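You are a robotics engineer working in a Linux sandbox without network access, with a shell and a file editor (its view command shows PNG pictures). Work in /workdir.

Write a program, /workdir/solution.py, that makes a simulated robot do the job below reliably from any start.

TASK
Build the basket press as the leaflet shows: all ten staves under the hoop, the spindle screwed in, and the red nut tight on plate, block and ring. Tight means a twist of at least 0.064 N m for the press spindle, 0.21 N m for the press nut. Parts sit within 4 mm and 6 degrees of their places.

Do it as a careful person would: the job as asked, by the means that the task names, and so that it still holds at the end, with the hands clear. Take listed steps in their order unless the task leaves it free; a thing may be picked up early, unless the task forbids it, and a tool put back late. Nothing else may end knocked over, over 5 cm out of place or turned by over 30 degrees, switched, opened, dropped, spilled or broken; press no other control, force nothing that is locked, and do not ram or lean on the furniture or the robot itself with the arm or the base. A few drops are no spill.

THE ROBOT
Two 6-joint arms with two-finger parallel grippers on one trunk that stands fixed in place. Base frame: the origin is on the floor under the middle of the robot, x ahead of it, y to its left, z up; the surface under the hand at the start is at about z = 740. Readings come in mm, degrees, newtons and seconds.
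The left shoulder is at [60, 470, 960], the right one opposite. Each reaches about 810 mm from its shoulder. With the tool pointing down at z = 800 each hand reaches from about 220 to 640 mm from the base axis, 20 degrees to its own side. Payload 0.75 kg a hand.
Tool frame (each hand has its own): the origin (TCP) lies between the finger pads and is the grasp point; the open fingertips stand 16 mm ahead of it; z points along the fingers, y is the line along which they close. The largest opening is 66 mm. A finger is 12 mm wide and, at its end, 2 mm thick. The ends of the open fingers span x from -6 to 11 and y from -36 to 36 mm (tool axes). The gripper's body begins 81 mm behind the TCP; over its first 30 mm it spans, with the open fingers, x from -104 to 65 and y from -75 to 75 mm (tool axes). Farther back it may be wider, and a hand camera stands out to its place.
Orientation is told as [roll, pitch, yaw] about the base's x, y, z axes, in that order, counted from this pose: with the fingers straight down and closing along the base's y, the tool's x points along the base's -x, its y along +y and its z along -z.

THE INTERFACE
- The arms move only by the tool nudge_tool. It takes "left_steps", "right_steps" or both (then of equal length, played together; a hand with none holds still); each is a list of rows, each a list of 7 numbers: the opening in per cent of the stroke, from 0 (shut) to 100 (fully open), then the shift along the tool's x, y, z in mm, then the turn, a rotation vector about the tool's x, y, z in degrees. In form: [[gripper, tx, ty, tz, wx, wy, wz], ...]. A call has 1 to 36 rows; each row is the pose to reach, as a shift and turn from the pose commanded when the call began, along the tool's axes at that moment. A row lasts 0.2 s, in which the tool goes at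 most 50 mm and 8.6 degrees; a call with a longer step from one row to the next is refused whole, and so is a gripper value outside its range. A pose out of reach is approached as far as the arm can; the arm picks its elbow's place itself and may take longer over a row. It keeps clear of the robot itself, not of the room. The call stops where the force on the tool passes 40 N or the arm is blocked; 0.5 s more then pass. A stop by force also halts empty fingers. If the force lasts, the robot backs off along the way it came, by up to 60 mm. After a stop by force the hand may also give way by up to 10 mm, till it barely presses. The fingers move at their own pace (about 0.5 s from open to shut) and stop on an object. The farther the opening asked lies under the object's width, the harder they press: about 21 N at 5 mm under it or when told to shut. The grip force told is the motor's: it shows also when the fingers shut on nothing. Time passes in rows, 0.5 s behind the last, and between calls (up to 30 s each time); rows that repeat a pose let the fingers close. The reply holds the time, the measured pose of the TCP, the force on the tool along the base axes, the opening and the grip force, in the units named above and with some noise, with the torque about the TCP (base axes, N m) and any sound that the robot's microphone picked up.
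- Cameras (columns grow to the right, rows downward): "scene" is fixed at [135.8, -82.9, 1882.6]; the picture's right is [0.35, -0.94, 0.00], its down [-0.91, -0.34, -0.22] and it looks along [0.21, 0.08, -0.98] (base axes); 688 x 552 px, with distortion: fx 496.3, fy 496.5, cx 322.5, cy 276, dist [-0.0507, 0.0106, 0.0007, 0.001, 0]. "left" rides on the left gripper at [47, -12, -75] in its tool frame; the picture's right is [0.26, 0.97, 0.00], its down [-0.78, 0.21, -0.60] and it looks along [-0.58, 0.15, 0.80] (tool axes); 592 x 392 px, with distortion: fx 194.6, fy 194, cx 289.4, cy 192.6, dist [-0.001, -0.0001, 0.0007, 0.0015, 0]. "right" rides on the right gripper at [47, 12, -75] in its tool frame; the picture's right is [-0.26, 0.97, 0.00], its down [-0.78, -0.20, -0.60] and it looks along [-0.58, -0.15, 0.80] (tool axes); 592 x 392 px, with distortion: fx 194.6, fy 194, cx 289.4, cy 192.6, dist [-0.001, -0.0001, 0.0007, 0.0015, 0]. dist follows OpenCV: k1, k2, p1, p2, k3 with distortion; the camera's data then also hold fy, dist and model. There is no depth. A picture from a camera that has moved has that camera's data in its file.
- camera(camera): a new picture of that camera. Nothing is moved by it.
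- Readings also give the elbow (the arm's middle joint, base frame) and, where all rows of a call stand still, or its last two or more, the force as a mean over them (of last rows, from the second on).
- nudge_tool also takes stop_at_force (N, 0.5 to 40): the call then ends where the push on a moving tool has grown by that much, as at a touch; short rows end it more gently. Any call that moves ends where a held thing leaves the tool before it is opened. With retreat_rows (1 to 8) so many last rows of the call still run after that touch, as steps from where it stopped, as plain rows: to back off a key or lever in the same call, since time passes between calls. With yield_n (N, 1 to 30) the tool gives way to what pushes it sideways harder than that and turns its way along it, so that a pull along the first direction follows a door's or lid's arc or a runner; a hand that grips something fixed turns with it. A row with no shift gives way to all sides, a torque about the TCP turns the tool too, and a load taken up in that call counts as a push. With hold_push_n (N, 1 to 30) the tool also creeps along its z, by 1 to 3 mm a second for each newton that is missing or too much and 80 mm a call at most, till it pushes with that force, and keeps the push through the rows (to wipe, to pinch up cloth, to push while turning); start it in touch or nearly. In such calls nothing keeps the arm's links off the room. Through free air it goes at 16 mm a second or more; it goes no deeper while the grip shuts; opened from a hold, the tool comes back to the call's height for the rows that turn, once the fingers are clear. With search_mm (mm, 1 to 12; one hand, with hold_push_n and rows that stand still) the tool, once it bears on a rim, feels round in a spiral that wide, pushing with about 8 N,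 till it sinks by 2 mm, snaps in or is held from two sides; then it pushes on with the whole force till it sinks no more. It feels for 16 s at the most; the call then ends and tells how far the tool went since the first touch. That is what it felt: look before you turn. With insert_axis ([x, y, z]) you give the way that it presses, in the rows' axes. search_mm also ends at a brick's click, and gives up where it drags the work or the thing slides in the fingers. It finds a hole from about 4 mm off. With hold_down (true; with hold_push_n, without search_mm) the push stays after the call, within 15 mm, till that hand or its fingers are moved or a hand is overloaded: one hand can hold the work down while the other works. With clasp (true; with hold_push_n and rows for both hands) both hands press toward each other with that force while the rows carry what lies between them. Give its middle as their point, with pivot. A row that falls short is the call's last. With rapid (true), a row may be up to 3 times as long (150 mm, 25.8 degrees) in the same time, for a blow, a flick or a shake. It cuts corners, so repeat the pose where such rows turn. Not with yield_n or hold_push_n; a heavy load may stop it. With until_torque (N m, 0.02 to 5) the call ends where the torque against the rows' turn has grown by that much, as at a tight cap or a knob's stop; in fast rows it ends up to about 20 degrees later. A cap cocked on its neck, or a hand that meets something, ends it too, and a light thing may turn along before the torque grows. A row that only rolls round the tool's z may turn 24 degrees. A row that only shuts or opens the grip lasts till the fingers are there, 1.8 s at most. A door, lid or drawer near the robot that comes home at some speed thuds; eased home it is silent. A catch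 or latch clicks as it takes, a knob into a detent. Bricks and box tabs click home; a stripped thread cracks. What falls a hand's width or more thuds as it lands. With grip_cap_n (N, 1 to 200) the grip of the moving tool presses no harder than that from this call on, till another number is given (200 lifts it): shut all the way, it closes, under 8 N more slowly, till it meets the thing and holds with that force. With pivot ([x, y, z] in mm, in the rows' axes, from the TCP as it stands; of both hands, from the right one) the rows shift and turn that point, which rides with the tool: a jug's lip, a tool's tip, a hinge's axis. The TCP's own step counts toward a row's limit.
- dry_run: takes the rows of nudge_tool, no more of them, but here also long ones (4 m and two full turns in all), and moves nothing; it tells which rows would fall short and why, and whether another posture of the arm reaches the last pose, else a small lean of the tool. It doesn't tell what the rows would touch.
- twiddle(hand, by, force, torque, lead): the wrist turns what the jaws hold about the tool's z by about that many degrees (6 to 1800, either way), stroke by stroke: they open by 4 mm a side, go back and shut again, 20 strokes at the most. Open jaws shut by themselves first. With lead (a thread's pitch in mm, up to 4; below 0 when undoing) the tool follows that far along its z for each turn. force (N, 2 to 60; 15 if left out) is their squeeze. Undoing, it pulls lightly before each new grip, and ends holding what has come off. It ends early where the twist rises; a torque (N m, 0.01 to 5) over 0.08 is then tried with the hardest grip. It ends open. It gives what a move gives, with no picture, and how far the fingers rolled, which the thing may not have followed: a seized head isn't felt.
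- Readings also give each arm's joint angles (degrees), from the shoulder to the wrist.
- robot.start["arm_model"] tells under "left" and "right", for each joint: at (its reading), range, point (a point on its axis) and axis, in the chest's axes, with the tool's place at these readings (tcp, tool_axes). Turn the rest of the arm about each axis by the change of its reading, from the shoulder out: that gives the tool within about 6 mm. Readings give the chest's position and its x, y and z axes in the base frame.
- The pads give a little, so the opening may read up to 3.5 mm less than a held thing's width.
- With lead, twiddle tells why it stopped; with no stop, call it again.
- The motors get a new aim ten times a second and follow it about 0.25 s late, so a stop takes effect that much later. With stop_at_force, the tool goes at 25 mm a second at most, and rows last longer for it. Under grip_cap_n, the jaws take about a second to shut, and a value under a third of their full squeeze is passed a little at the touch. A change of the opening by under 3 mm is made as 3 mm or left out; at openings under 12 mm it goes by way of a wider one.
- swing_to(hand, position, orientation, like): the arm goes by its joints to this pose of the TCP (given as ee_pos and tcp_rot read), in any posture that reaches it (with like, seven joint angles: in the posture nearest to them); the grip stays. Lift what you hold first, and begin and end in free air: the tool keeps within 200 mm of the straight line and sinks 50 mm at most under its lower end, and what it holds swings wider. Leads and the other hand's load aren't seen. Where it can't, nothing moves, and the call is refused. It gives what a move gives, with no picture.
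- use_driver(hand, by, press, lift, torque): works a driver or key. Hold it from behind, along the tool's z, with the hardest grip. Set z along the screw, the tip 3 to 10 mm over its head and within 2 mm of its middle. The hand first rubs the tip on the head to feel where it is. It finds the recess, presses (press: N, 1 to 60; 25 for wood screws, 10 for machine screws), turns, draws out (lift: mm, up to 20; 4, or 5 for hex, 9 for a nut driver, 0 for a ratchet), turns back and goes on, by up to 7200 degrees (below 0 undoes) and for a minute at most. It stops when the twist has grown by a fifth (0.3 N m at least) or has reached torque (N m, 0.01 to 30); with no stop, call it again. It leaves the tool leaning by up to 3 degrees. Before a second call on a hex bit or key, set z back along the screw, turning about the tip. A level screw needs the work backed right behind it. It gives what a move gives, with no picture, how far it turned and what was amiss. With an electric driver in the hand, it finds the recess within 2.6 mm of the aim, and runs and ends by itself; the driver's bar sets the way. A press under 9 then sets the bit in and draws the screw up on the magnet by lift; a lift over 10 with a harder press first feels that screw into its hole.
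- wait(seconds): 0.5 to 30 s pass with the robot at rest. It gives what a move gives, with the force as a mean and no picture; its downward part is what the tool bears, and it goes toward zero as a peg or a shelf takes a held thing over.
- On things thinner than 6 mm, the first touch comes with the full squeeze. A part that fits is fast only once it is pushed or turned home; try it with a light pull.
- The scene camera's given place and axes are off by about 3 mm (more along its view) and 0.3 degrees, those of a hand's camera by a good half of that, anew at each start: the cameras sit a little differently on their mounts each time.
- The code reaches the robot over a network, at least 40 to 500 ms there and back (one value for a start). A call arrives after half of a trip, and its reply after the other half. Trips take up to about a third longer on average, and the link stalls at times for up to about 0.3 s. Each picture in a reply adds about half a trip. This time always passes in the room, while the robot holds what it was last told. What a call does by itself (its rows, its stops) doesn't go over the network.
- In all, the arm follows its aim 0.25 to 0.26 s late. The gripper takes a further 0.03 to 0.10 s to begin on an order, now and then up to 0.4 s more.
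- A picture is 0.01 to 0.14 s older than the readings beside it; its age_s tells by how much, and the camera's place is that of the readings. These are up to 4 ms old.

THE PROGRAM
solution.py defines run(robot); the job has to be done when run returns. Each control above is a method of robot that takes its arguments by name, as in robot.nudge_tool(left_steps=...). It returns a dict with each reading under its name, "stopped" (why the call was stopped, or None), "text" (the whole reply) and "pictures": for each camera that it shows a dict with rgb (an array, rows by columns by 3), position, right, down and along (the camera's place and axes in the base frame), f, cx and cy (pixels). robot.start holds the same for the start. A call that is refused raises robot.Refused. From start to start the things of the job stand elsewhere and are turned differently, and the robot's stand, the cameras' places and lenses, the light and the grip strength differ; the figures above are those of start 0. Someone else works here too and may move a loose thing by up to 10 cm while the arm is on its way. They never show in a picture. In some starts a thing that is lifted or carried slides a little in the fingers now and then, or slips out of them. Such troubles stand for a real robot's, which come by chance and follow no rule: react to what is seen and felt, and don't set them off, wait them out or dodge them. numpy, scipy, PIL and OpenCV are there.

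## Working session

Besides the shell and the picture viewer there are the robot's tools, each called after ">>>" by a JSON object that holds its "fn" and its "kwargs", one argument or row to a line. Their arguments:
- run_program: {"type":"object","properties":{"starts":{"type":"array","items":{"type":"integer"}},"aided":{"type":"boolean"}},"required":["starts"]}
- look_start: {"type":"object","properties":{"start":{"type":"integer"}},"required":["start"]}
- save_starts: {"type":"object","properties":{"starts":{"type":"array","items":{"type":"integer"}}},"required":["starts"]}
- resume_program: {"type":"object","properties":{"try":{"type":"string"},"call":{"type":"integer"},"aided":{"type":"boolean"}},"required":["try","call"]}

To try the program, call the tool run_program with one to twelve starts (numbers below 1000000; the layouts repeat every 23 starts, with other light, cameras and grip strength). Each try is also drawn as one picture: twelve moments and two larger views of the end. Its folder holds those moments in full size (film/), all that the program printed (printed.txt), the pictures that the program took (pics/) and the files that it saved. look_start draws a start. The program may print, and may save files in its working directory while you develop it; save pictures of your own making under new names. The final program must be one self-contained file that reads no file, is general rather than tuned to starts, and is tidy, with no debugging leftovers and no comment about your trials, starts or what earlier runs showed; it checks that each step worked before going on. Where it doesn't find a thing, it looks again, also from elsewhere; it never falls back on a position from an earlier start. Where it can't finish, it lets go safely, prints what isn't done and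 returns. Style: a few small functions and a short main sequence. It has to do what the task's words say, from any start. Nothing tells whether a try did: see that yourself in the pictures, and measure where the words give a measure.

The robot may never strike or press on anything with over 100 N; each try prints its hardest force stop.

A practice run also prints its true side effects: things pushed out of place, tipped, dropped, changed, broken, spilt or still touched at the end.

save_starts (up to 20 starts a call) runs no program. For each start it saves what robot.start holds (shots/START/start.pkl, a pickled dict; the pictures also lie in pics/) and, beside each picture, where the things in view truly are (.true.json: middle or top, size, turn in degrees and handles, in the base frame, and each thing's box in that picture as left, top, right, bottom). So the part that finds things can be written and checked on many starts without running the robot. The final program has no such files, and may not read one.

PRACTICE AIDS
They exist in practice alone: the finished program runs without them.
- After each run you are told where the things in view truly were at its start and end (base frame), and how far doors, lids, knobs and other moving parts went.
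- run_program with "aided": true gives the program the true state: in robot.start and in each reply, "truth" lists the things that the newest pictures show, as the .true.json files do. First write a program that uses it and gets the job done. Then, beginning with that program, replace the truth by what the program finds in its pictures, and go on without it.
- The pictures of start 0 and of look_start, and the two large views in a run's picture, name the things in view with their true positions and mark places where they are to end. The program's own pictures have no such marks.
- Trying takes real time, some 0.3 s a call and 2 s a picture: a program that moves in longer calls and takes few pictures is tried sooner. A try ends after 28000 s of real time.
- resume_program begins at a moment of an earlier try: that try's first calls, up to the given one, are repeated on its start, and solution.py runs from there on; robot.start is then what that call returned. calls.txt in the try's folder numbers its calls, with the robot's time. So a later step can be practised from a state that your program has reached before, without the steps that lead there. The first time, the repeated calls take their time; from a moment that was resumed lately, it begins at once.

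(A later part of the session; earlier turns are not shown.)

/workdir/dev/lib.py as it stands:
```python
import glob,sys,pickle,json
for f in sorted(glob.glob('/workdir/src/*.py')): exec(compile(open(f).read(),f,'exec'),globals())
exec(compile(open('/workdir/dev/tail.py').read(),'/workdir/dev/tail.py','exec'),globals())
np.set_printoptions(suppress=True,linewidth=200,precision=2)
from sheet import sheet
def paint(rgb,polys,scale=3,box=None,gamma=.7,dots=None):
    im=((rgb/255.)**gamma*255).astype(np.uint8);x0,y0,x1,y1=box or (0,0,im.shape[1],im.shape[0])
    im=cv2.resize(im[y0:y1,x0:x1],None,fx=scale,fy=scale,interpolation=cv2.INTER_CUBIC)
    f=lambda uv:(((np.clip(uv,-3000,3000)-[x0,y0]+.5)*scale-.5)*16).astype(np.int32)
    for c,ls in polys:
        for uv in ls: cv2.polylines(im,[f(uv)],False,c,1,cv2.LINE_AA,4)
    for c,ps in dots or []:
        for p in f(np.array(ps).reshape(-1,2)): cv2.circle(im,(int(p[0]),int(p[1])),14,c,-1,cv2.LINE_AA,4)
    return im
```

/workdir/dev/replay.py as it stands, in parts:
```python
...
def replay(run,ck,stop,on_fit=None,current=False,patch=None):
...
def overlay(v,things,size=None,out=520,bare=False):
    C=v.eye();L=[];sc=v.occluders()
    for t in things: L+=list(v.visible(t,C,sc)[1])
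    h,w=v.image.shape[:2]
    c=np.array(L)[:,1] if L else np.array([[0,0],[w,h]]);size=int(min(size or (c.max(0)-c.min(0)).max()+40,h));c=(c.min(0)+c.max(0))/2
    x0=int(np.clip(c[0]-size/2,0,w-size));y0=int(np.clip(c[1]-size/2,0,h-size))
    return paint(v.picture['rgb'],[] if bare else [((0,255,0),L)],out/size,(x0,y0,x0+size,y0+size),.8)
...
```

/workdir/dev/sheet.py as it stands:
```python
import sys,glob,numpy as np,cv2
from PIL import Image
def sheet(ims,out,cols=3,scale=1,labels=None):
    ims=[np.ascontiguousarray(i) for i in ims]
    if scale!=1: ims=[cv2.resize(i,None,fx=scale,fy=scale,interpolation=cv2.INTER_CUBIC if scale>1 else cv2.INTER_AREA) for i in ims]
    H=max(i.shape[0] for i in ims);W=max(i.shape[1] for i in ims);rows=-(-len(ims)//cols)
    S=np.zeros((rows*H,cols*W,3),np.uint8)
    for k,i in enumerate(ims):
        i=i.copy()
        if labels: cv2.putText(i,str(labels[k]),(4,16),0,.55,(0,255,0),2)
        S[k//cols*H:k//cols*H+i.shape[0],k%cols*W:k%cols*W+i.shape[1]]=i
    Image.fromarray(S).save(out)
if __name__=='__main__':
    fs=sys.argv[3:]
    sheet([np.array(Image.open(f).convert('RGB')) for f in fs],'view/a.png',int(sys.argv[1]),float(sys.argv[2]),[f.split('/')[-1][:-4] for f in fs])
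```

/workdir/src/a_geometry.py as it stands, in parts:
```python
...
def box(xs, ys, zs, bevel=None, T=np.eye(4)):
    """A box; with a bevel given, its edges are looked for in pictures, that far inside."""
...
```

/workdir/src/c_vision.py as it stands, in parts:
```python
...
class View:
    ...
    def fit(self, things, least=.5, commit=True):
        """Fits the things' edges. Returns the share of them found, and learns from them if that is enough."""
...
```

```bash
cd /workdir; cat src/g_handle.py src/g_install.py
```

```text
# ---------------------------------------------------------------- picking and placing

RIM = circle_points(12, 0, 6)
OFFER = Seat(None, flat(380, 0, 840), {radians(a): 0 for a in (-90, -75, 75, 90)}, 0, (0,))      # held out in the air
OFFSETS = np.array([(0, 0), (0, 0), (1.5, 0), (-.8, 1.3), (-.8, -1.3)])


def shows(views, things):
    """How many pieces of the things' edges lie in these pictures."""
    return sum(len(view.edgelets(things)[0]) for view in views) if things else 0


def sight(cell, eyes, anchor, without=None):
    """New pictures, fitted to the anchor and its parts, and to all else if little of that shows.

    Returns them and the share of the edges found.
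    """
    views, loose = [cell.view(eye) for eye in eyes], [eye.link for eye in eyes]
    kit = [t for t in cell.kit(anchor) if t is not without] if anchor else []
    others, count = [t for t in cell.landmarks() if t not in kit and t is not without], shows(views, kit)
    if count < 60 + 40 * (kit[:1] != [cell.the('base')]) and shows(views, others) > 30:
        refit(views, others, loose)
    if not kit or anchor.kind == 'base' and count < 25:
        return views, 1
    return views, refit(views, kit, loose + [anchor] * (anchor.kind != 'base'))


def watch(cell, arm, eyes, anchor=None):
    """Finds out anew how the held part lies in the fingers and over the anchor."""
    thing, (views, share) = arm.held, sight(cell, eyes, anchor)
    if share < SEEN:
        raise Trouble(f'the place for the {thing.kind} is not where it was')
    shiny = thing.kind == 'spindle'               # the near camera cannot tell the distance of shiny steel
    first, second = (views[1:], []) if shiny else (views[:1], views[1:])
    thing.loosen(.3 * shiny)
    if first and refit(first, [thing], [thing]) < SEEN and shows(first, [thing]) >= 25 * shiny:
        hanging = inv(thing.pivot) @ thing.local()
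        swings = [thing.pivot @ pose(rot(1, radians(a))) @ hanging for a in (0, 20, -20, 40, -40)]
        if guess(first, thing, [(T, np.multiply(IN_HAND, 7), arm.link, thing.pivot) for T in swings]) < SEEN - .1:
            raise Trouble(f'the {thing.kind} has shifted in the fingers')
    if second:
        thing.loosen(1)
        refit(second, [thing], [])


def turned(A, B):
    return norm(rotvec(A[:3, :3].T @ B[:3, :3]))


def reach_for(cell, arm, thing, tool, opening):
    """Sets the open fingers at the pose tool in the thing's frame, looking on the way that it is still there."""
    if not cell.other(arm).held:
        park(cell, cell.other(arm))
    leave(cell, arm)
    arm.grip(opening)
    back, space = approach(cell, arm, thing.pose() @ tool, 45), Space(cell, arm)
    postures = {length: arm.link.solve(shifted(thing.pose() @ tool, length * back)) for length in range(8, 45, 4)}
    back *= next((length for length, q in postures.items() if q is not None and space.gap(q, opening) > 6.5), 45)
    for look in range(3):
        if sight(cell, [arm], thing.parent if isinstance(thing.parent, Thing) else thing)[1] < SEEN:
            raise Trouble(f'the {thing.kind} is not where it was')
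        if not look or turned(arm.link.pose(), thing.pose() @ tool) > radians(2.5) and look < 2:
            arm.line(shifted(thing.pose() @ tool, back))
        else:
            break
    for share in (1, .5, 0):
        arm.settle(np.zeros(3), (thing.pose() @ tool)[:3, 3] + share * back, 1.3 if share else .8)


def close_on(arm, grip, name):
    arm.grip(0)
    if abs(arm.width - grip.width + 1) > 3.5:
        raise Trouble(f'the fingers missed the {name}')


def pick(cell, arm, grip, thing, tool):
    """Takes the thing from where it stands, or from the other hand, with the tool at that pose in its frame."""
    other, support, doubt = cell.other(arm), thing.parent, 1 if thing.upright() else 3
    reach_for(cell, arm, thing, tool, grip.spread)
    miss = inv(arm.link.pose()) @ thing.pose() @ tool
    close_on(arm, grip, thing.kind)
    say('  gripped', arm.width, 'miss', miss[:3, 3], np.degrees(rotvec(miss[:3, :3])))  #dbg
    squared = twist([miss[0, 3], 0, miss[2, 3], 0, rotvec(miss[:3, :3])[1], 0])
    thing.put(squared @ inv(grip.tool), np.multiply(IN_HAND, doubt), arm.link, PADS)
    arm.held, thing.grip = thing, grip
    if other.held:
        other.held = None
        other.grip(grip.spread + 10)
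        park(cell, other)
    elif support and support.kind != 'base':
        support.loosen(.3)
    arm.settle(np.zeros(3), arm.link.pose()[:3, 3] + (thing.depth + 10) * UP, 3)
    thing.depth = 0
    leave(cell, arm)
    refit([cell.view(arm)], [thing], [thing])
    say('  in hand', err(thing.local() @ grip.tool, np.eye(4)), truth(cell, thing))  #dbg


def align(cell, arm, seat, angle, offset, eyes):
    """Brings the held part square over the seat, its foot a little above the mouth."""
    thing = arm.held
    swivels = thing.kind == 'spindle'             # a touch at its foot turns it in the fingers
    for look in range(5):
        if not look or turned(thing.pose(), seat.pose(0, angle)) > radians(2) and look < 3:
            arm.line(seat.pose(seat.mouth + 7 + 6 * swivels, angle) @ inv(thing.local()))
        watch(cell, arm, eyes, seat.parent)
        if swivels and seat.sweep and turned(thing.local(), inv(thing.grip.tool)) > radians(8):
            raise Trouble('the spindle has turned in the fingers')
        goal = tf(seat.pose(seat.mouth + 5), (*offset, 0))
        miss = norm((goal - thing.pose()[:3, 3]) * [1, 1, .3])
        say('  align', err(thing.pose(), seat.pose(seat.mouth + 5, angle)), truth(cell, thing))  #dbg
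        arm.settle(thing.local()[:3, 3], goal)
        if miss < 2.5 and (look > 1 or turned(thing.pose(), seat.pose(0, angle)) < radians(2)):
            return


def descend(arm, goal, mouth):
    """Lowers the held part's foot to the goal, or till it bears on something. Returns the way asked for in vain."""
    foot, owed, sunk = arm.held.local()[:3, 3], 0., 0.
    at = tf(arm.link.pose(), foot)
    while owed < (9 if sunk < 2 else 20) and at[2] > goal[2] + .5 and arm.force[2] < 20:
        across = (goal - at)[:2] * (at[2] > mouth + 1 + min(owed, 2))
        step = min(at[2] - goal[2] + 1, 1 if norm(across) > 1.2 else 5 if at[2] > mouth - 12 else 12)
        arm.slide(at, np.r_[across, -step])
        before, at = at, tf(arm.link.pose(), foot)
        sunk = before[2] - at[2]
        owed = max(owed * (sunk < max(.6 * step, 2)) + step - sunk, 0)
        say('  down', at - goal, '%.1f' % owed, arm.force)  #dbg
    return owed


def wiggle(arm, seat, angle, drop):
    """Rocks a part that sticks on its way in. Returns the way asked for in vain, downward."""
    thing, height = arm.held, seat.height(arm.held)
    aim = max(height - 10, drop - 2)
    poses = [seat.pose(aim, angle + radians(a)) for a in (0, 1.5, 3, 1, -1, -3, -1, 1, 2, 0, 0)]
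    if thing.kind == 'hoop' and height > seat.mouth - 4:      # circling catches the staves that lean outward
        poses = [shifted(poses[0], by) for by in circle_points(4, 0, 16)] + poses[-2:]
    arm.trace([T @ inv(thing.local()) for T in poses])
    say('  wiggled', err(arm.held.pose(), seat.pose(0, angle)), arm.force, truth(arm.cell, thing))  #dbg
    return max(seat.height(thing) - aim, 0)


def push_in(cell, arm, seat, angle, drop, offset, eyes):
    """Works the held part down for as long as it goes. Returns whether it is far enough in to be let go."""
    thing = arm.held
    for _ in range(8):
        owed = descend(arm, tf(seat.pose(drop), (*offset, -2 * (drop == 0))), seat.pose(seat.mouth)[2, 3])
        height = seat.height(thing)
        if height > drop + 4:
            owed = wiggle(arm, seat, angle, drop)
        if not drop + 4 < seat.height(thing) < height - 5:
            break
    arm.link.loosen(3)
    watch(cell, arm, eyes, seat.parent)
    height = seat.height(thing)
    say('  height %.1f owed %.1f' % (height, owed), truth(cell, thing))  #dbg
    arm.shift(.7 * owed * UP)
    return height < max(drop + 3.5, min(seat.mouth - (5.5 if any(offset) else 8), drop + 25))


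def start_thread(cell, arm, seat, angle, drop, offset, eyes):
    """Turns the held part into its thread. Returns whether it then holds against a pull."""
    hand = inv(arm.held.local())
    with suppress(Trouble):                       # a thread may take with a jolt that stops the arm
        descend(arm, tf(seat.pose(drop), (*offset, -2)), seat.pose(seat.mouth)[2, 3])
    arm.trace([seat.pose(-5, angle + seat.sweep * share / 4) @ hand for share in (1, 2, 3, *range(4, -5, -1))])
    at, asked = arm.link.pose()[:3, 3], 0
    for pull in (22, 12):
        arm.slide(at, pull * UP)
        asked, risen = asked + pull, arm.link.pose()[2, 3] - at[2]
        say('  pulled', arm.link.pose()[:3, 3] - at, arm.force, truth(arm.cell, arm.held))  #dbg
        if risen > 12:
            break
        if arm.force[2] < -7:
            arm.shift(.7 * (risen - asked) * UP)
            return True
    return False


def lower(cell, arm, seat, angle, drop, eyes):
    """Lets the held part down into the seat, trying beside the first place if it won't go in."""
    thing = arm.held
    for offset in OFFSETS * (2 if thing.kind == 'hoop' else 1):
        align(cell, arm, seat, angle, offset, eyes)
        if (start_thread if seat.sweep else push_in)(cell, arm, seat, angle, drop, offset, eyes):
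            return
        arm.slide(thing.pose()[:3, 3], max(seat.mouth + 7 - seat.height(thing), 0) * UP)
        thing.loosen(1)
    raise Trouble(f'the {thing.kind} does not go into its place')


def confirm(cell, thing, seat, angle, eyes):
    """Makes sure in new pictures that the thing is down on the seat."""
    there, play = seat.local @ flat(0, 0, 0, angle), IN_SEAT[thing.kind] if seat.parent else ON_TABLE
    sigma = np.add(play, (0, 0, 0, 1.5 * (thing.kind == 'stave'), 0, 10 * (thing.kind == 'nut')))
    thing.put(there, sigma, seat.parent)
    views = sight(cell, eyes, seat.parent, thing)[0]
    share = guess(views, thing, [(there, sigma + (0, 0, z, 0, 0, 0), seat.parent) for z in (0, 6)], 1)
    share = share if share > SEEN else refit(views, [thing], [thing])
    say('  placed', err(thing.pose(), seat.pose(0, angle)), truth(cell, thing))  #dbg
    if share < SEEN or not seat.under(thing):
        raise Trouble(f'the {thing.kind} is not in its place')
    thing.put(shifted(thing.local(), (there - thing.local())[2, 3] * UP), play, seat.parent)


def best_end(cell, arm, seat, tool=None):
    """The best way to bring the held part to the seat, as it lies in the fingers now or with the tool as given."""
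    grip = arm.held.grip._replace(tool=inv(arm.held.local()) if tool is None else tool)
    return roomiest(Space(cell, arm, loaded=False), grip, rated(arm, gives(seat, grip)), np.inf)


def show(cell, arm):
    """Holds the part out in the open for the other hand's camera, which sees how it leans."""
    end = best_end(cell, arm, OFFER._replace(angles=evenly(24)))
    if end.poses:
        travel(cell, arm, arm.link.solve(end.poses[0]))
        arm.held.loosen(2)
        watch(cell, arm, [arm] + post(cell, cell.other(arm), [arm.held]))
        say('  shown', err(arm.held.local() @ arm.held.grip.tool, np.eye(4)), truth(cell, arm.held))  #dbg
        park(cell, cell.other(arm))


def place(cell, arm, seat, planned=None):
    """Puts the held part on the seat, lets go, and checks that it stands there."""
    thing, other, eyes = arm.held, cell.other(arm), [arm]
    planned = best_end(cell, arm, seat).choice or planned
    if planned is None:
        raise Trouble(f'no room to put the {thing.kind} down')
    angle, drop = planned

    def tool(height, turn=0.):
        return seat.pose(height, angle - turn) @ inv(thing.local())

    approach(cell, arm, tool(seat.mouth + HOVER), 12)
    views = sight(cell, eyes, seat.parent)[0]
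    if refit(views, [thing], [thing] * (thing.kind != 'spindle')) < SEEN - .1 and thing.kind == 'spindle':
        raise Trouble('the spindle has shifted in the fingers')
    if thing.kind != 'stave' or not views[0].in_sight(tf(seat.pose(seat.mouth), RIM), views[0].eye(), []).all():
        arm.line(tool(seat.mouth + HOVER))
        stages = (drop, 0), (drop, -seat.sweep), (drop, seat.sweep), (drop + 50, seat.sweep)
        postures = [arm.link.solve(tool(*stage)) for stage in stages]
        eyes += post(cell, other, [thing, seat.parent or thing], [arm.q] + [q for q in postures if q is not None])
    lower(cell, arm, seat, angle, drop, eyes)
    if thing.kind == 'hoop':
        arm.settle(thing.local()[:3, 3], seat.pose(seat.height(thing))[:3, 3])
    arm.grip(thing.grip.spread)
    arm.held, thing.depth = None, seat.mouth
    thing.put(seat.local @ flat(0, 0, 0, angle - seat.sweep), IN_SEAT[thing.kind], seat.parent)
    leave(cell, arm)
    for neighbour in cell.fitted:
        neighbour.loosen(1 if thing.kind == 'hoop' else .3)
    confirm(cell, thing, seat, angle - seat.sweep, eyes)
# ---------------------------------------------------------------- getting a part to its seat

class Ghost(namedtuple('Ghost', 'kind depth T')):
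    """A part as it would stand somewhere."""

    def pose(self):
        return self.T


Work = namedtuple('Work', 'thing seat')


def pocket(cell, k):
    return Seat(cell.the('base'), POCKETS[k], evenly(2), 18, (0, 5, 9))


def table_spots(cell, kind):
    spots = [flat(x, y, TABLE) for y in (0, 70, -70, 140, -140, 250, -250) for x in (360, 300, 420)]
    return [Seat(None, T, evenly(24), 0, (1,)) for T in spots
            if all(t.body.distance(tf(inv(t.pose()) @ T, BODIES[kind].cloud), 30) > 25 for t in cell.standing())]


def stopovers(cell, kind):
    """Free places where a part can stand for a while."""
    if kind == 'spindle':
        return [Seat(cell.the('holder'), flat(0, 0, 6), evenly(24), 34, (0, 8))]
    if kind == 'stave':
        seats = [Seat(cell.the('rack'), S, evenly(2), 18, (0, 5, 9)) for S in SLOTS]
        seats += [pocket(cell, k) for k in range(5 if len(cell.fitted) < 5 else 10)]
        staves = [t for t in cell.standing() if t.kind == kind]
        return [seat for seat in seats if not any(
            seat.under(t) or t.body.distance(tf(inv(t.pose()) @ seat.pose(), t.body.cloud), 2) <= 1 for t in staves)]
    return table_spots(cell, kind)


def usable_grips(cell, things, arms):
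    """The grips worth trying on these things; those that have just failed cost more."""
    kind = things[0].kind
    grips = GRIPS[kind]
    if not all(thing.upright() for thing in things):
        grips = [g for g in grips + FALLEN_GRIPS.get(kind, []) if choose(cell, things, None, [g], arms).arm]
    return [g._replace(cost=g.cost + 6 * sum(g.tool is failed.tool for failed in cell.failed_grips)) for g in grips]


def spindle_move(cell, spindle, grips, seat, plan):
    """Passes the spindle to the other hand if that one is better placed, or stands a fallen one up in its holder."""
    ideal, holder = choose(cell, [], seat, GRIPS['spindle'], cell.arms), stopovers(cell, 'spindle')[0]
    if ideal.cost < plan.cost - (2.5 if spindle.upright() and ideal.arm is not plan.arm else 10):
        low = PASSING_GRIPS if spindle.upright() else [grip for grip in grips if grip.tool[2, 3] < 75]
        if (first := choose(cell, [spindle], OFFER, low, [cell.other(ideal.arm)])).cost < max(plan.cost - 10, 8):
            return first, OFFER
        if not spindle.upright() and (first := choose(cell, [spindle], holder, grips, cell.arms)).cost < plan.cost - 10:
            return first, holder
    return plan, seat


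def next_move(cell, things, seat):
    """A plan for one of the things, and where it ends: on the seat or, if that is too awkward, half way."""
    kind, arms = things[0].kind, [arm for arm in cell.arms if not arm.held]
    grips = usable_grips(cell, things, arms)
    plan, end = choose(cell, things, seat, grips, arms), seat
    if not grips or len(arms) < 2:
        return plan, end
    if kind == 'spindle':
        return spindle_move(cell, things[0], grips, seat, plan)
    least = plan.cost - 10
    if plan.cost > 12 and choose(cell, [], seat, GRIPS[kind], arms).cost < least:
        for stop in islice(stopovers(cell, kind), 12):
            second = choose(cell, [Ghost(kind, stop.mouth, stop.pose())], seat, GRIPS[kind], arms)
            first = choose(cell, things, stop, grips, arms) if second.cost < least else second
            if max(first.cost, second.cost) < least:
                plan, end, least = first, stop, max(first.cost, second.cost) - 2
    return plan, end


def first_move(cell, things, seat):
    """As next_move, but a fallen part that is hard to get at is first pushed into the open."""
    plan, end = next_move(cell, things, seat)
    for _ in range(3):
        if plan.cost < 30 or not any(shove(cell, thing, seat) for thing in things):
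            break
        plan, end = next_move(cell, things, seat)
    return plan, end


def plan_move(cell, things, seat):
    """The next move toward the seat; a part that has gone astray comes first if it can be got at."""
    astray = [t for t in things if t.parent in (None, cell.the('base'))]
    groups = (astray, 0), ([t for t in things if t not in astray], 25)
    moves = [(*first_move(cell, group, seat), wait) for group, wait in groups if group]
    moves = [move for move in moves if move[0].arm]
    if not moves:
        cell.work = Work((astray or things)[0], seat)
        raise Trouble(f'neither hand can bring the {things[0].kind} to its place')
    return min(moves, key=lambda move: move[0].cost + move[2])[:2]


def install(cell, kind, seat):
    """Brings a part of that kind onto the seat, unless one stands there."""
    things = [t for t in cell.every(kind) if t not in cell.fitted]
    for _ in range(5):
        for thing in (t for t in things if t.parent is seat.parent and seat.under(t)):
            cell.fitted.append(thing)
            cell.work, cell.failed_grips = None, []
            return
        plan, end = plan_move(cell, things, seat)
        say('plan', kind, describe(plan), 'to', 'seat' if end is seat else end.pose()[:3, 3], now(cell))  #dbg
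        (thing, tool), arm = plan.take.choice, plan.arm
        things, cell.work, unsure = [thing], Work(thing, end), kind == 'spindle' or not thing.upright()
        cell.failed_grips.append(plan.grip)
        pick(cell, arm, plan.grip, thing, tool)
        if end is OFFER:
            travel(cell, arm, arm.link.solve(plan.give.poses[0]))
        else:
            if unsure:
                show(cell, arm)
            place(cell, arm, end, plan.give.choice)
        cell.failed_grips.pop()
    raise Trouble(f'the {kind} is not in its place')
```

```bash
cd /workdir; cat src/g_recover.py src/g_shove.py src/h_screw.py src/i_main.py
```

```text
# ---------------------------------------------------------------- after a mishap

ON_HOOP = radians(24)             # the lean of a spindle that has toppled inside the basket
LYING, LEANING = (2.5, 2.5, .5, .3, .3, 2), (2, 2, 3, 2, 2, 8)      # how far off a first find of a fallen part may be
PROOF = {'stave': (.68, .55), 'spindle': (.6, .48)}       # shares of the edges that end a first and a second search


def lose(thing):
    if thing.lost_at is None:
        thing.lost_at = np.r_[thing.middle()[:2], TABLE + 40]
    thing.put(NOWHERE, ON_TABLE)


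def let_go(cell, arm):
    """Opens the fingers a little and draws them out. Where a part that they held has got to is not known."""
    if arm.held:
        lose(arm.held)
    arm.held = None
    if arm.opening == 0:
        arm.grip(arm.width + 10)
    leave(cell, arm)


def put_away(cell, arm):
    """Sets down what the hand holds in the easiest free place, else where it belongs, else by feel on the table."""
    thing = arm.held

    def effort(seat):
        return best_end(cell, arm, seat).cost + 10 * (seat.parent is cell.the('base'))

    with suppress(Trouble):
        show(cell, arm)
    for seat in sorted(stopovers(cell, thing.kind), key=effort)[:2] + [cell.work.seat] * (cell.work.seat is not OFFER):
        with suppress(Trouble):
            if arm.held and arm.width > EMPTY:
                place(cell, arm, seat)
    if arm.held and arm.width > EMPTY:
        ends = [best_end(cell, arm, seat, thing.grip.tool) for seat in table_spots(cell, thing.kind)]
        if not any(end.poses for end in ends):
            raise Trouble(f'no room to put the {thing.kind} down')
        low, high = min(ends, key=lambda end: end.cost).poses
        approach(cell, arm, high, 12)
        descend(arm, (low @ thing.local())[:3, 3] - 12 * UP, TABLE + 20)


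def free_hands(cell):
    for arm in sorted(cell.arms, key=lambda arm: arm.held is not None):
        if arm.held and arm.width > EMPTY and (cell.work.seat is OFFER or not cell.work.seat.under(arm.held)):
            put_away(cell, arm)
        let_go(cell, arm)


def resting_places(cell, thing, seat, views):
    """Where a lost part may be, as arguments of put: in a seat close by, or, if it is long, anyhow."""
    winged = thing.kind == 'nut'
    sigma = np.multiply(IN_SEAT[thing.kind], (1, 1, 5, 3, 1, 20 if winged else 1))
    for spot in [seat] + stopovers(cell, thing.kind):
        if spot.parent and norm((spot.pose()[:3, 3] - thing.lost_at)[:2]) < 60:
            for angle in radians(range(0, 180, 20 if winged else 180)):
                thing.depth = spot.mouth
                yield spot.local @ flat(0, 0, 0, angle), sigma, spot.parent
    floor = cell.the('base').pose() @ flat(0, 0, FLOOR - 3)
    if thing.kind == 'spindle' and norm((floor[:3, 3] - thing.lost_at)[:2]) < 60:
        for T in (floor @ flat(0, 0, 0, angle) @ pose(rot(1, ON_HOOP)) for angle in evenly(24)):
            yield T, (1.5, 4, 3, 4, 4, .1), None, T @ pose(p=(0, 0, 112))
    if thing.kind in FALLEN_GRIPS:
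        thing.put(NOWHERE, ON_TABLE)
        for T in islice(toppled(cell, thing, views), 6):
            yield T @ pose(p=-thing.body.middle), LYING, None, pose(p=T[:3, 3])
            if .1 < abs(T[2, 2]) < .98:
                yield T @ pose(p=-thing.body.middle), LEANING, None, T


def search(cell, thing, seat):
    """Looks for a lost part around the place where it was last, then around the likeliest. Returns the pictures."""
    views, target = [], thing.lost_at
    for needed in PROOF.get(thing.kind, [.55]):
        views += look_around(cell, target)
        share = guess(views, thing, resting_places(cell, thing, seat, views))
        say('  searched %.2f' % share, thing.parent and thing.parent.kind, thing.middle(), thing.pose()[2, :3], truth(cell, thing))  #dbg
        if share > needed:
            if thing.kind == 'spindle' and abs(thing.pose()[2, 2]) < .5:
                tell_ends(views, thing)
            thing.lost_at, thing.depth = None, thing.depth if thing.parent else 0
            return views
        target = thing.middle() if share > SEEN else target
        lose(thing)
    if thing.kind not in FALLEN_GRIPS:
        survey(cell, [thing])
        thing.lost_at, thing.depth = None, 0
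    return views


def knocked_over(cell, thing, views):
    """The staves that a part has struck out of the rack as it fell."""
    racked = [t for t in cell.every('stave') if t.parent is cell.the('rack') and thing.parent is None]
    return [t for t in racked if norm(t.middle() - thing.middle()) < 130 and fit_all(views, [t]) < SEEN - .1]


def recover(cell):
    """Frees the hands, and makes sure where the part in work is and what it stands in."""
    free_hands(cell)
    if cell.work:
        thing, seat = cell.work
        if thing.lost_at is None:
            stand = thing.parent or thing
            views = inspect(cell, [thing, stand])
            if stand.kind not in ('base', *FALLEN_GRIPS) and refit(views, cell.kit(stand), [stand]) < SEEN + .1:
                survey(cell, [stand])
            elif refit(views, [thing], [thing]) < SEEN + .1:
                lose(thing)
        if thing.lost_at is not None:
            for other in knocked_over(cell, thing, search(cell, thing, seat)):
                lose(other)
                search(cell, other, seat)
        cell.work = None
# ---------------------------------------------------------------- pushing a fallen part into the open

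RUN_UP = 16.                      # how far behind the part the fingertips are set down


def shoves(cell, thing):
    """Pushes that bring a lying part nearer and into the open: their gain, starting point and shift."""
    solids = [(t.body, inv(t.pose())) for t in cell.standing() if t is not thing]
    solids += [(body, inv(T)) for body, T in [STAND, *cell.fences]]
    cloud, axis = tf(thing.pose(), thing.body.cloud), tf(thing.pose(), np.linspace(0, thing.body.high * UP, 4))
    middle, along = np.r_[thing.middle()[:2], cloud[:, 2].min() + 3.5], heading(thing.pose()[:, 2])

    def room(points, limit):
        return min(body.distance(tf(back, points), limit) for body, back in solids)

    def worth(points):
        reach = min(norm((points.mean(0) - shoulder)[:2]) for shoulder in SHOULDER.values())
        return np.mean([room(point[None], 100) for point in points]) - .4 * max(reach - 400, 0)

    floor = min(room(cloud + 2 * UP, 2) - 2.5, -1)
    for side, skew in product(evenly(4), radians(range(-25, 26, 5))):
        normal, way = rot(2, along + side)[:, 0], rot(2, along + side + skew)[:, 0]
        behind = ((middle - cloud) @ normal).max()
        start = middle - behind * normal + min(behind, 14) * (normal - way) - RUN_UP * way
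        for length in range(10, 181, 10):
            if room(cloud + length * way + 2 * UP, 2) < floor:
                break
            if length % 30 == 0:
                yield worth(axis + length * way) - worth(axis) - length * abs(skew) / 8, start, (length + RUN_UP) * way


def plan_shove(cell, thing):
    """The arm, and the tool poses through which its shut fingers push the part; None if that is of no use."""
    spaces = [[Space(cell, arm, other_at_rest(cell, arm), without) for without in ([], [thing])] for arm in cell.arms]
    attitudes = sorted(product(range(-40, 41, 20), range(0, 51, 10), range(-90, 91, 30)), key=norm)
    for gain, start, by in sorted((s for s in shoves(cell, thing) if s[0] > 5), key=lambda s: -s[0]):
        for (turn, tilt, roll), (before, during) in product(attitudes, spaces):
            arm = before.arm
            R = leaning(heading(start + by / 2 - SHOULDER[arm.side]) + radians(turn), radians(tilt), radians(roll))
            tool = pose(R, start - R @ (np.mean(PAD), 0, TIP) + abs(R[2, 0]) * np.ptp(PAD) / 2 * UP)
            poses = [shifted(tool, step) for step in line_points(0 * by, by, 15)]
            if max(strain(ik(arm.side, T)) for T in (tool, poses[-1])) < 20 and all(
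                    (q := arm.link.solve(T)) is not None and (before if T is poses[0] else during).gap(q, 0, 2) > 1.5
                    for T in poses) and before.way_out(tool, 0, 45) is not None:
                return arm, poses


def shove(cell, thing, seat):
    """Pushes a lying part to a better place, and finds it there. Returns whether there was a way to."""
    plan = None if thing.lost_at is not None or thing.upright() else plan_shove(cell, thing)
    if plan:
        (arm, poses), cell.work = plan, Work(thing, seat)
        by = poses[-1][:3, 3] - poses[0][:3, 3]
        say('shove', arm.side, thing.middle(), poses[0][:3, 3], poses[0][:3, 2], by, now(cell))  #dbg
        reach_for(cell, arm, thing, inv(thing.pose()) @ poses[0], 0)
        offset = arm.link.pose()[:3, 3] - poses[0][:3, 3]
        arm.trace([shifted(T, offset - 2 * UP) for T in poses[1:]])
        say('  shoved', arm.link.pose()[:3, 3] - poses[-1][:3, 3], arm.force)  #dbg
        T = shifted(thing.pose(), by - RUN_UP / 2 * unit(by))
        thing.put(T, np.multiply(ON_TABLE, 2), None, pose(p=tf(T, thing.body.middle)))
        recover(cell)
    return bool(plan)
# ---------------------------------------------------------------- screwing

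PITCH = 2.
SPINDLE_TWIST = .064                                  # N m
NUT_PUSH = 10.                                        # N on a wing, which makes .35 N m or more
DRAG = 7.                                             # N that the joints' friction feigns at the most
SPINDLE_HOME, NUT_HOME = FLOOR - 10, FLOOR + 120      # heights of their feet over the table when tight
NUT_PLAY = (.3, .3, 1, .2, .2, 12)                    # how well its place is known after a stroke
CRANK, WING = 38., 17.5                               # where a finger pushes on a wing: radius and height
ABOVE = 42.                                           # how high the fingers are lifted to pass over the wings
FIRST, LAST = radians(275), radians(45)               # bearings between which a stroke on the nut runs


def axle_seat(cell, height, mouth=0, drops=(0,), sweep=0):
    return Seat(cell.the('base'), flat(0, 0, FLOOR + height), evenly(72 if sweep else 24), mouth, drops, radians(sweep))


def height_of(cell, thing):
    return (inv(cell.the('base').pose()) @ thing.pose())[2, 3]


def widest_stroke(cell, spindle):
    """Hand, grip and directions of the fingers (falling) for the longest stroke on the spindle."""
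    best, foot = (-np.inf,), spindle.pose()[:3, 3]
    for arm in cell.arms:
        space, ahead = Space(cell, arm, other_at_rest(cell, arm)), heading(foot - SHOULDER[arm.side])
        for grip in GRIPS['spindle']:
            angles = []
            for angle in ahead + radians(np.arange(90, -91, -5)):
                q = arm.link.solve(flat(*foot, angle) @ grip.tool)
                angles = angles[-20:] + [angle] if strain(q) < 12 and space.gap(q, grip.spread, 6) > 5 else []
                merit, middle = len(angles) - grip.cost / 2, flat(*foot, (angles or [0])[len(angles) // 2]) @ grip.tool
                if merit > best[0] and (not angles or space.way_out(middle, grip.spread, 45) is not None):
                    best = merit, arm, grip, angles
    if len(best[3]) < 7:
        raise Trouble('neither hand can turn the spindle')
    return best[1:]


def screw_spindle(cell, spindle):
    """Turns the spindle stroke by stroke till it is down and the jaws slip on it."""
    arm, grip, angles = widest_stroke(cell, spindle)
    say('strokes', arm.side, len(angles) * 5 - 5, describe(Plan(0, arm, grip, None, None)), now(cell))  #dbg
    base, middle, due = cell.the('base'), angles[len(angles) // 2], (height_of(cell, spindle) - SPINDLE_HOME) / PITCH
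    angles, twists = np.linspace(angles[0], angles[-1], len(angles) // 3 + 1), []

    def tool(angle):
        return flat(*spindle.pose()[:3, 3], angle) @ grip.tool

    def direction():
        return middle + (heading((arm.link.pose() @ inv(grip.tool))[:, 0]) - middle + pi) % (2 * pi) - pi

    reach_for(cell, arm, spindle, inv(spindle.pose()) @ tool(middle), grip.spread)
    while not twists or due > .5 or due > -1.7 and min(twists[-2:]) < np.median(twists) + SPINDLE_TWIST:
        arm.trace([tool(angle) for angle in angles[::-1] if angle > direction()] or [tool(angles[0])])
        arm.settle(np.zeros(3), tool(angles[0])[:3, 3], 2.5)
        close_on(arm, grip, 'spindle')
        first = direction()
        arm.trace([tool(angle) for angle in angles[1:]])
        due -= (first - direction()) / (2 * pi)
        spindle.put(flat(0, 0, SPINDLE_HOME + PITCH * max(due, 0)), IN_SEAT['spindle'], base)
        twists.append(arm.torque[2])
        say('  stroke %.2f' % due, arm.width, arm.force, arm.torque, truth(cell, spindle))  #dbg
        arm.grip(grip.spread)
    arm.trace([tool(angle) for angle in angles[::-1] if angle < middle] + [tool(middle)])
    leave(cell, arm)
    confirm(cell, spindle, axle_seat(cell, SPINDLE_HOME - FLOOR), 0, [arm])


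class Crank(namedtuple('Crank', 'arm ahead tilt')):
    """A way to push the nut's wings round with shut fingers. Bearings count from the direction ahead."""

    def tool(self, nut, bearing, lift=0.):
        azimuth = self.ahead + np.interp(bearing, (LAST, FIRST), radians([-22, 28]))
        radius = CRANK + 5 * min(cos(bearing), 0) ** 2        # on the near side the fingers' inner edge pushes
        at = nut.pose()[:3, 3] + rot(2, self.ahead + bearing) @ (radius, 0, lift)
        return pose(p=at) @ pinch(azimuth, self.tilt + self.tilt / 8 * cos(bearing), 0, WING)

    def bearing(self, nut):
        """Where the fingers cross the height of the wings."""
        tool = self.arm.link.pose()
        at = (tool @ inv(pinch(heading(tool[:, 2]), np.arccos(-tool[2, 2]), 0, WING)) - nut.pose())[:3, 3]
        return (heading(at) - self.ahead) % (2 * pi)

    def onward(self, nut):
        return -rot(2, self.ahead + self.bearing(nut))[:, 1]

    def push(self, nut):
        return -self.arm.force @ self.onward(nut)


def best_crank(cell, nut):
    best, least, lifts = None, np.inf, (NUT_HOME - height_of(cell, nut), ABOVE)
    for arm in cell.arms:
        space = Space(cell, arm, other_at_rest(cell, arm), [nut])
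        for turn, tilt in product(range(-30, 31, 10), range(15, 66, 5)):
            crank = Crank(arm, heading(nut.pose()[:3, 3] - SHOULDER[arm.side]) + radians(turn), radians(tilt))
            postures = [arm.link.solve(crank.tool(nut, b, lift)) for b in np.linspace(LAST, FIRST, 9) for lift in lifts]
            cost = max(map(strain, postures)) + ((tilt - 25) / 8) ** 2
            if cost < least and min(space.gap(q, 0, 5) for q in postures[::2]) > 3:
                best, least = crank, cost
    if best is None:
        raise Trouble('neither hand can turn the nut')
    return best


def bear_on(crank, nut, drag):
    """Pushes ever harder on a wing that holds the fingers back. Returns whether the nut is tight."""
    force, at, net = 3, crank.bearing(nut), 0
    with suppress(Trouble):
        while at > LAST + radians(10) and force < 3 * NUT_PUSH and net < NUT_PUSH:
            crank.arm.trace([crank.tool(nut, at - radians(3))], force * crank.onward(nut))
            before, at = at, crank.bearing(nut)
            force += 1 if at > before - radians(6) else 0
            net = max(net, crank.push(nut) - np.interp(at, *zip(*sorted(drag.items()))))
            say('  push %.0f at %.0f %.1f net %.1f' % (force, np.degrees(at), crank.push(nut), net), crank.arm.force, truth(crank.arm.cell, nut))  #dbg
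    return net > .8 * NUT_PUSH


def push_wing(crank, nut, bearings, drag):
    """Pushes a wing on step by step. Returns whether the nut is tight.

    drag gathers, by bearing, the push that the joints' friction feigns while the nut turns freely.
    """
    for bearing in bearings:
        crank.arm.trace([crank.tool(nut, bearing + radians(a)) for a in (5, 0)])
        if crank.bearing(nut) > bearing + radians(11) or crank.push(nut) > drag.get(bearing, DRAG) + 4:
            return bear_on(crank, nut, drag)
        drag[bearing] = min(drag.get(bearing, np.inf), crank.push(nut))
    return False


def find_wing(cell, crank, nut):
    """Looks at the nut. Returns the bearing at which the fingers go down behind a wing, and the way left to screw."""
    base = cell.the('base')
    places = [(nut.local() @ flat(0, 0, 0, a), NUT_PLAY, base) for a in radians(range(0, 180, 20))]
    if guess(sight(cell, [crank.arm], base, nut)[0], nut, places, .65) < SEEN:
        raise Trouble('the nut is not where it was')
    entry = FIRST - (FIRST - radians(40) + crank.ahead - heading(nut.pose()[:, 0])) % pi
    say('  entry %.0f height %.1f' % (np.degrees(entry), height_of(cell, nut) - NUT_HOME), truth(cell, nut))  #dbg
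    return entry, height_of(cell, nut) - NUT_HOME


def screw_nut(cell, nut):
    """Pushes the nut's wings round, half a turn a stroke, till it is down and tight."""
    crank, base, tight = best_crank(cell, nut), cell.the('base'), False
    arm, steps, drag = crank.arm, np.arange(LAST, FIRST, radians(10))[::-1], {0: DRAG, 2 * pi: DRAG}
    say('crank', arm.side, np.degrees(crank[1:]), now(cell))  #dbg
    park(cell, cell.other(arm))
    leave(cell, arm)
    arm.grip(0)
    approach(cell, arm, crank.tool(nut, LAST, ABOVE), 6)
    arm.line(crank.tool(nut, LAST, ABOVE))
    for _ in range(24):
        entry, height = find_wing(cell, crank, nut)
        loose, bearings = height > 3.5, steps[steps < entry - .05]
        if tight and not loose:
            return
        arm.trace([crank.tool(nut, bearing, ABOVE) for bearing in np.linspace(LAST, entry, 9)]
                  + [crank.tool(nut, entry, lift) for lift in np.linspace(ABOVE, 0, 4)[1:]])
        if loose:
            arm.trace([crank.tool(nut, bearing) for bearing in bearings[:-1]])
        tight = push_wing(crank, nut, bearings[-1:] if loose else bearings, drag)
        finger = crank.bearing(nut)
        back = min(finger + .25, FIRST)
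        arm.trace([crank.tool(nut, back, lift) for lift in np.linspace(0, ABOVE, 4)]
                  + [crank.tool(nut, bearing, ABOVE) for bearing in np.linspace(back, LAST, 9) if finger > LAST + .2])
        yaw = crank.ahead + finger - radians(18) - heading(base.pose()[:, 0])
        nut.put(flat(0, 0, NUT_HOME + max(height - PITCH / 2, 0), yaw), NUT_PLAY, base)
    raise Trouble('the nut is not tight')
# ---------------------------------------------------------------- the job

PATIENCE = 6                      # mishaps in a row after which a step is given up


def stave_order(cell, pockets):
    """The order that leaves most room for the last pockets, and leaves these to a hand that can fetch the staves."""
    staves = [t for t in cell.every('stave') if t not in cell.fitted]
    full = {k: t for k, t in product(pockets, staves) if pocket(cell, k).under(t)}
    loose = [t for t in staves if t not in full.values()]
    far = {arm: bool(loose) and choose(cell, loose, None, usable_grips(cell, loose, [arm]), [arm]).cost > 20
           for arm in cell.arms}
    order, left, bare = [], list(pockets), copy(cell)
    bare.things = [t for t in cell.things if t not in full.values()]

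    def cost_as_last(k):
        bare.fences = cell.fences + [(BODIES['stave'], pocket(cell, j).pose()) for j in left if j != k]
        return 15 * (k in full) + min(choose(bare, [], pocket(cell, k), GRIPS['stave'], [arm]).cost
                                      + far[arm] * (12 if order else 40) for arm in cell.arms)

    while left:
        order.insert(0, min(left, key=cost_as_last))
        left.remove(order[0])
    return order


def set_staves(cell, pockets):
    """Fills these pockets. After a mishap, staves may be moved from one of them to another to make room."""
    del cell.fitted[pockets[0]:]
    for k in stave_order(cell, pockets):
        say('POCKET', k, mark(cell))  #dbg
        install(cell, 'stave', pocket(cell, k))


def hoop_seat(cell):
    return Seat(cell.the('base'), flat(0, 0, FLOOR + 85, radians(-72)), evenly(10), 15, (2, 5, 8))


def centre_hoop(cell, limit):
    """The staves have play in their pockets; shifts the hoop to the middle if they lean."""
    hoop, seat = cell.the('hoop'), hoop_seat(cell)

    def unsettle():
        for thing in cell.fitted:
            thing.loosen(1)

    for _ in range(4):
        if norm(hoop.local()[:2, 3]) < limit:
            return
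        _, arm, grip, take, _ = choose(cell, [hoop], None, GRIPS['hoop'], cell.arms)
        if arm is None:
            break
        reach_for(cell, arm, *take.choice, grip.spread)
        eyes = [arm] + post(cell, cell.other(arm), [hoop], [arm.q])
        close_on(arm, grip, 'hoop')
        for _ in range(4):
            unsettle()
            sight(cell, eyes, seat.parent)
            miss = (seat.pose() - hoop.pose())[:3, 3] * (1, 1, 0)
            say('  centring', miss, arm.force, truth(cell, hoop))  #dbg
            if norm(miss) < 1:
                break
            arm.settle(np.zeros(3), arm.link.pose()[:3, 3] + .8 * miss)
        arm.grip(grip.spread)
        leave(cell, arm)
        unsettle()
        confirm(cell, hoop, seat, 0, eyes)
    if norm(hoop.local()[:2, 3]) > 4:
        print('The hoop may sit too far off the middle.')


def look_over(cell):
    """Looks at the finished press, and puts the hoop right if it has shifted."""
    base = cell.the('base')
    for thing in cell.fitted:
        thing.loosen(.5)
    if refit(inspect(cell, [cell.the('hoop'), base]), cell.kit(base), [arm.link for arm in cell.arms]) < SEEN - .1:
        raise Trouble('the press does not look as it should')
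    say('  hoop', cell.the('hoop').local()[:3, 3], truth(cell, cell.the('hoop')))  #dbg
    centre_hoop(cell, 3)


STEPS = {
    'finding the parts': find_parts,
    'the first five staves': lambda cell: set_staves(cell, range(5)),
    'the other five staves': lambda cell: set_staves(cell, range(5, 10)),
    'the hoop': lambda cell: install(cell, 'hoop', hoop_seat(cell)),
    'centring the hoop': lambda cell: centre_hoop(cell, 2.4),
    'starting the spindle': lambda cell: install(cell, 'spindle', axle_seat(cell, -1, 3.5, (0,), 30)),
    'screwing the spindle in': lambda cell: screw_spindle(cell, cell.the('spindle')),
    'the plate': lambda cell: install(cell, 'plate', axle_seat(cell, 0, 136, (3, 12, 20, 28, 36))),
    'the block': lambda cell: install(cell, 'block', axle_seat(cell, 88, 48, (3, 10, 18))),
    'the ring': lambda cell: install(cell, 'ring', axle_seat(cell, 110, 26, (3, 8))),
    'starting the nut': lambda cell: install(cell, 'nut', axle_seat(cell, 132.5, 3.5, (0,), 23)),
    'tightening the nut': lambda cell: screw_nut(cell, cell.the('nut')),
    'the last look': look_over,
}


def attempt(cell, step):
    """Does a step, going on with it after a mishap for as long as that gets anywhere. Returns whether it is done."""
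    mishaps = []
    while mishaps.count(len(cell.fitted)) < PATIENCE:
        try:
            if not cell.__dict__.pop('mended', True): recover(cell)  #dbg
            if mishaps:
                recover(cell)
            STEPS[step](cell)
            return True
        except Trouble as trouble:
            print(f'Trouble with {step}: {trouble}.')
            say('TROUBLE', trouble, mark(cell))  #dbg
            mishaps.append(len(cell.fitted))
    return False


def stand_down(cell):
    """Sets down what is still held and takes the hands away."""
    with suppress(Trouble):
        free_hands(cell)
    for arm in cell.arms:
        with suppress(Trouble):
            park(cell, arm)


def run(robot):
    cell, undone = Cell(robot), list(STEPS)
    cell, undone = resumed(cell, undone)  #dbg
    say('STEP', undone[0], mark(cell, undone))  #dbg
    while undone and attempt(cell, undone[0]):
        undone.pop(0)
        say('STEP', undone[:1], mark(cell, undone))  #dbg
    stand_down(cell)
    print('Not done: ' + ', '.join(undone) if undone else 'The press is built.')
```

```bash
cd /workdir; cat dev/y26.py; cat dev/y14.py; sed -n 1,120p dev/replay.py; ls runs 2>/dev/null | tail -5; ls
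```

```text
"y26.py RUN:CALL...: shares of both ways up after a slip, in the first look's views and the survey's"
from replay import *
import io,contextlib
for a in sys.argv[1:]:
    run,ck=a.split(':');ck=int(ck);box={};out=[]
    def patch(ns):
        la,fd=ns['look_around'],ns['find']
        def look_around(cell,target):
            box['v']=la(cell,target);return box['v']
        def find(cell,thing,views):
            ok=fd(cell,thing,views)
            if ok:
                b=cell.belief;x,P=b.x,b.P;T=thing.pose();F=ns['pose'](ns['rot'](0,np.pi),thing.body.high*ns['UP'])
                for name in ('v','s'):
                    vs=box.get('v',[]) if name=='v' else views
                    for G in (np.eye(4),F):
                        b.x,b.P=x,P;thing.put(T@G,ns['ON_TABLE'],None,T);s=ns['fit_all'](vs,[thing])
                        out.append('%s%.2f(%s)'%(name,s,' '.join('%.0f/%d'%(100*v.last.share,len(v.last.found)) for v in vs if v.last)))
                out.append(thing.kind);raise Stop
            return ok
        ns['look_around'],ns['find']=look_around,find
    with contextlib.redirect_stdout(io.StringIO()): replay(run,ck,ck+200,patch=patch)
    print(a,*out,sep='\n  ',flush=True)
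from lib import *
import lib,sys
register()
def load(run,n):
    cell=pickle.load(open('/workdir/runs/%s/ck%04d.pkl'%(run,n),'rb'))
    for t in cell.things: t.body=BODIES[t.kind]
    cell.robot=types.SimpleNamespace(start={},time=0,truth=[])
    return cell
if __name__=='__main__':
  for n in (643,):
    cell=load('048_start84',n)
    for arm in cell.arms: arm.link.q=REST[arm.side].copy();arm.opening=arm.width=OPEN
    things=[t for t in cell.every('stave') if t not in cell.fitted];seat=pocket(cell,7)
    print([t.pose()[:3,3].round() for t in things])
    G=GRIPS['stave']
    for arm in cell.arms:
        p=choose(cell,things,None,G,[arm]);print(arm.side,'take',p.cost,p.arm and describe(p._replace(give=None)) if 0 else '')
        p=choose(cell,[],seat,G,[arm]);print(arm.side,'give',p.cost)
        for s in stopovers(cell,'stave'):
            g=[Ghost('stave',s.mouth,s.pose())]
            print('  ',s.pose()[:3,3].round(),'take %.0f'%choose(cell,g,None,G,[arm]).cost,'both %.0f'%choose(cell,g,seat,G,[arm]).cost)
    for k in (5,6,8,9):
        t=[t for t in cell.fitted if pocket(cell,k).under(t)]
        a=choose(cell,t,seat,G,cell.arms);old=t[0].local();t[0].put(seat.local,IN_SEAT['stave'],seat.parent)
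        b=choose(cell,things,pocket(cell,k),G,cell.arms);c=choose(cell,[],pocket(cell,k),G,cell.arms[:1]);t[0].put(old,IN_SEAT['stave'],seat.parent)
        print(k,'shuffle %.0f then %.0f (left ideal %.0f)'%(a.cost,b.cost,c.cost))
"""Replays a logged try offline. replay(run, ck, stop) -> module namespace, cell; hooks: on_fit(ns,cell,views,things,share)"""
import sys,os,glob,pickle,re,numpy as np,cv2
from PIL import Image
sys.path.insert(0,'/workdir/dev')
from sheet import sheet
class Stop(BaseException): pass
class Refused(Exception): pass
def load_log(run):
    log=pickle.load(open(f'/workdir/runs/{run}/log.pkl','rb'))
    pngs=[f for f in sorted(glob.glob(f'/workdir/runs/{run}/pics/*.png'),key=lambda f:int(os.path.basename(f).split('_')[0])) if not os.path.basename(f).startswith('000')]
    cams=[e for e in log if e[1]=='camera']
    files=dict(zip([e[0] for e in cams][::-1],pngs[::-1]))
    return log,files
class Replay:
    Refused=Refused
    def __init__(s,run,ck,stop):
        s.log,s.files=load_log(run);s.stop=stop
        s.start=pickle.load(open(f'/workdir/runs/{run}/start.pkl','rb'))
        s.i=next(i for i,e in enumerate(s.log) if e[0]>ck or 'refused' in e[3] and e[0]==ck)
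    def __getattr__(s,name):
        if name=='adopt': raise AttributeError
        def call(**k):
            if s.i>=len(s.log): raise Stop
            n,nm,kw,r=s.log[s.i]
            if n>s.stop: raise Stop
            if nm!=name: print('DIVERGED at',n,nm,name);raise Stop
            s.i+=1
            if 'refused' in r: raise Refused(r['refused'])
            r=dict(r)
            if name=='camera': r['pictures']={c:{**p,'rgb':np.array(Image.open(s.files[n]).convert('RGB'))} for c,p in r['pictures'].items()}
            return r
        return call
def replay(run,ck,stop,on_fit=None,current=False,patch=None):
    os.makedirs('/tmp/replay',exist_ok=True);os.chdir('/tmp/replay')
    if current:
        import build;src=build.source()
    else: src=open(f'/workdir/runs/{run}/solution.py').read()
    src=re.sub(r'\nRESUME = .*','\nRESUME = %r'%((run,ck),) if ck else '\nRESUME = None',src)
    if not os.path.exists(f'/workdir/runs/{run}/ck%04d.pkl'%ck): print('no checkpoint')
    ns={'__name__':'prog'};exec(compile(src,'solution.py','exec'),ns);box=[]
    res=ns['resumed']
    def resumed(c,u):
        c,u=res(c,u);box.append(c);return c,u
    ns['resumed']=resumed;ns['mark']=lambda *a:''
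    if on_fit:
        refit=ns['refit']
        def hooked(views,things,*a,**k):
            share=refit(views,things,*a,**k);on_fit(ns,box[0],views,things,share);return share
        ns['refit']=hooked
    if patch: patch(ns)
    ns['Log'].save=lambda s:None
    try: ns['run'](Replay(run,ck,stop))
    except Stop: pass
    os.chdir('/workdir')
    return ns,box[0]
def paint(rgb,polys,scale=3,box=None,gamma=.7,dots=None):
    im=((rgb/255.)**gamma*255).astype(np.uint8);x0,y0,x1,y1=box or (0,0,im.shape[1],im.shape[0])
    im=cv2.resize(im[y0:y1,x0:x1],None,fx=scale,fy=scale,interpolation=cv2.INTER_CUBIC)
    f=lambda uv:(((np.clip(uv,-3000,3000)-[x0,y0]+.5)*scale-.5)*16).astype(np.int32)
    for c,ls in polys:
        for uv in ls: cv2.polylines(im,[f(uv)],False,c,1,cv2.LINE_AA,4)
    return im
def overlay(v,things,size=None,out=520,bare=False):
    C=v.eye();L=[];sc=v.occluders()
    for t in things: L+=list(v.visible(t,C,sc)[1])
    h,w=v.image.shape[:2]
    c=np.array(L)[:,1] if L else np.array([[0,0],[w,h]]);size=int(min(size or (c.max(0)-c.min(0)).max()+40,h));c=(c.min(0)+c.max(0))/2
    x0=int(np.clip(c[0]-size/2,0,w-size));y0=int(np.clip(c[1]-size/2,0,h-size))
    return paint(v.picture['rgb'],[] if bare else [((0,255,0),L)],out/size,(x0,y0,x0+size,y0+size),.8)
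if __name__=='__main__':
    "replay.py RUN kind|all calls... : overlays after the fits"
    run,kind,calls=sys.argv[1],sys.argv[2],[int(a) for a in sys.argv[3:]]
    ck=int(os.environ.get("CK",-1));ck=ck if ck>=0 else max(int(f[-8:-4]) for f in glob.glob(f'/workdir/runs/{run}/ck*.pkl') if int(f[-8:-4])<min(calls))
    ims={}
    def on_fit(ns,cell,views,things,share):
        for v in views:
            if v.tag[1] in calls and kind in ('all',things[0].kind):
                ims[v.tag[1]]=overlay(v,cell.things if kind=='all' else things,size=int(os.environ.get('SIZE',0)),out=int(os.environ.get('OUT',520)))
    replay(run,ck,max(calls)+1,on_fit)
    sheet(list(ims.values()),'/workdir/view/a.png',min(3,len(ims)),labels=list(ims))
052_start94
052_start95
052_start96
052_start98
052_start99
dev
pics
runs
shots
solution.py
src
start0
view
```

```bash
cd /workdir; export OMP_NUM_THREADS=1 OPENBLAS_NUM_THREADS=1
cat > dev/y27.py <<'E'
"y27.py RUN:CALL: crops of the nut in the search's views"
from replay import *
import io,contextlib
run,ck=sys.argv[1].split(':');ck=int(ck);box={};ims=[];labels=[]
def patch(ns):
    la,fd=ns['look_around'],ns['find']
    def look_around(cell,target):
        box['v']=la(cell,target);return box['v']
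    def find(cell,thing,views):
        ok=fd(cell,thing,views)
        if ok:
            for v in box.get('v',[])+views:
                if v.fit([thing],commit=False):
                    ims.append(overlay(v,[thing],out=300,bare=True));labels.append('%s%d'%v.tag)
            raise Stop
        return ok
    ns['look_around'],ns['find']=look_around,find
with contextlib.redirect_stdout(io.StringIO()): replay(run,ck,ck+200,patch=patch)
sheet(ims,'/workdir/view/a.png',5,labels=labels)
E
python3 dev/y27.py 052_start94:989; grep -n "TROUBLE\|Trouble" runs/052_start94/printed.txt | head -20
```

```text
1:Trouble with the block: the block is not where it was.
2:Trouble with the ring: the ring slipped from the fingers.
3:Trouble with starting the nut: the nut slipped from the fingers.
4:Trouble with starting the nut: the nut does not go into its place.
5:Trouble with starting the nut: the nut does not go into its place.
6:Trouble with starting the nut: the nut does not go into its place.
7:Trouble with starting the nut: the nut does not go into its place.
8:Trouble with starting the nut: the nut does not go into its place.
```

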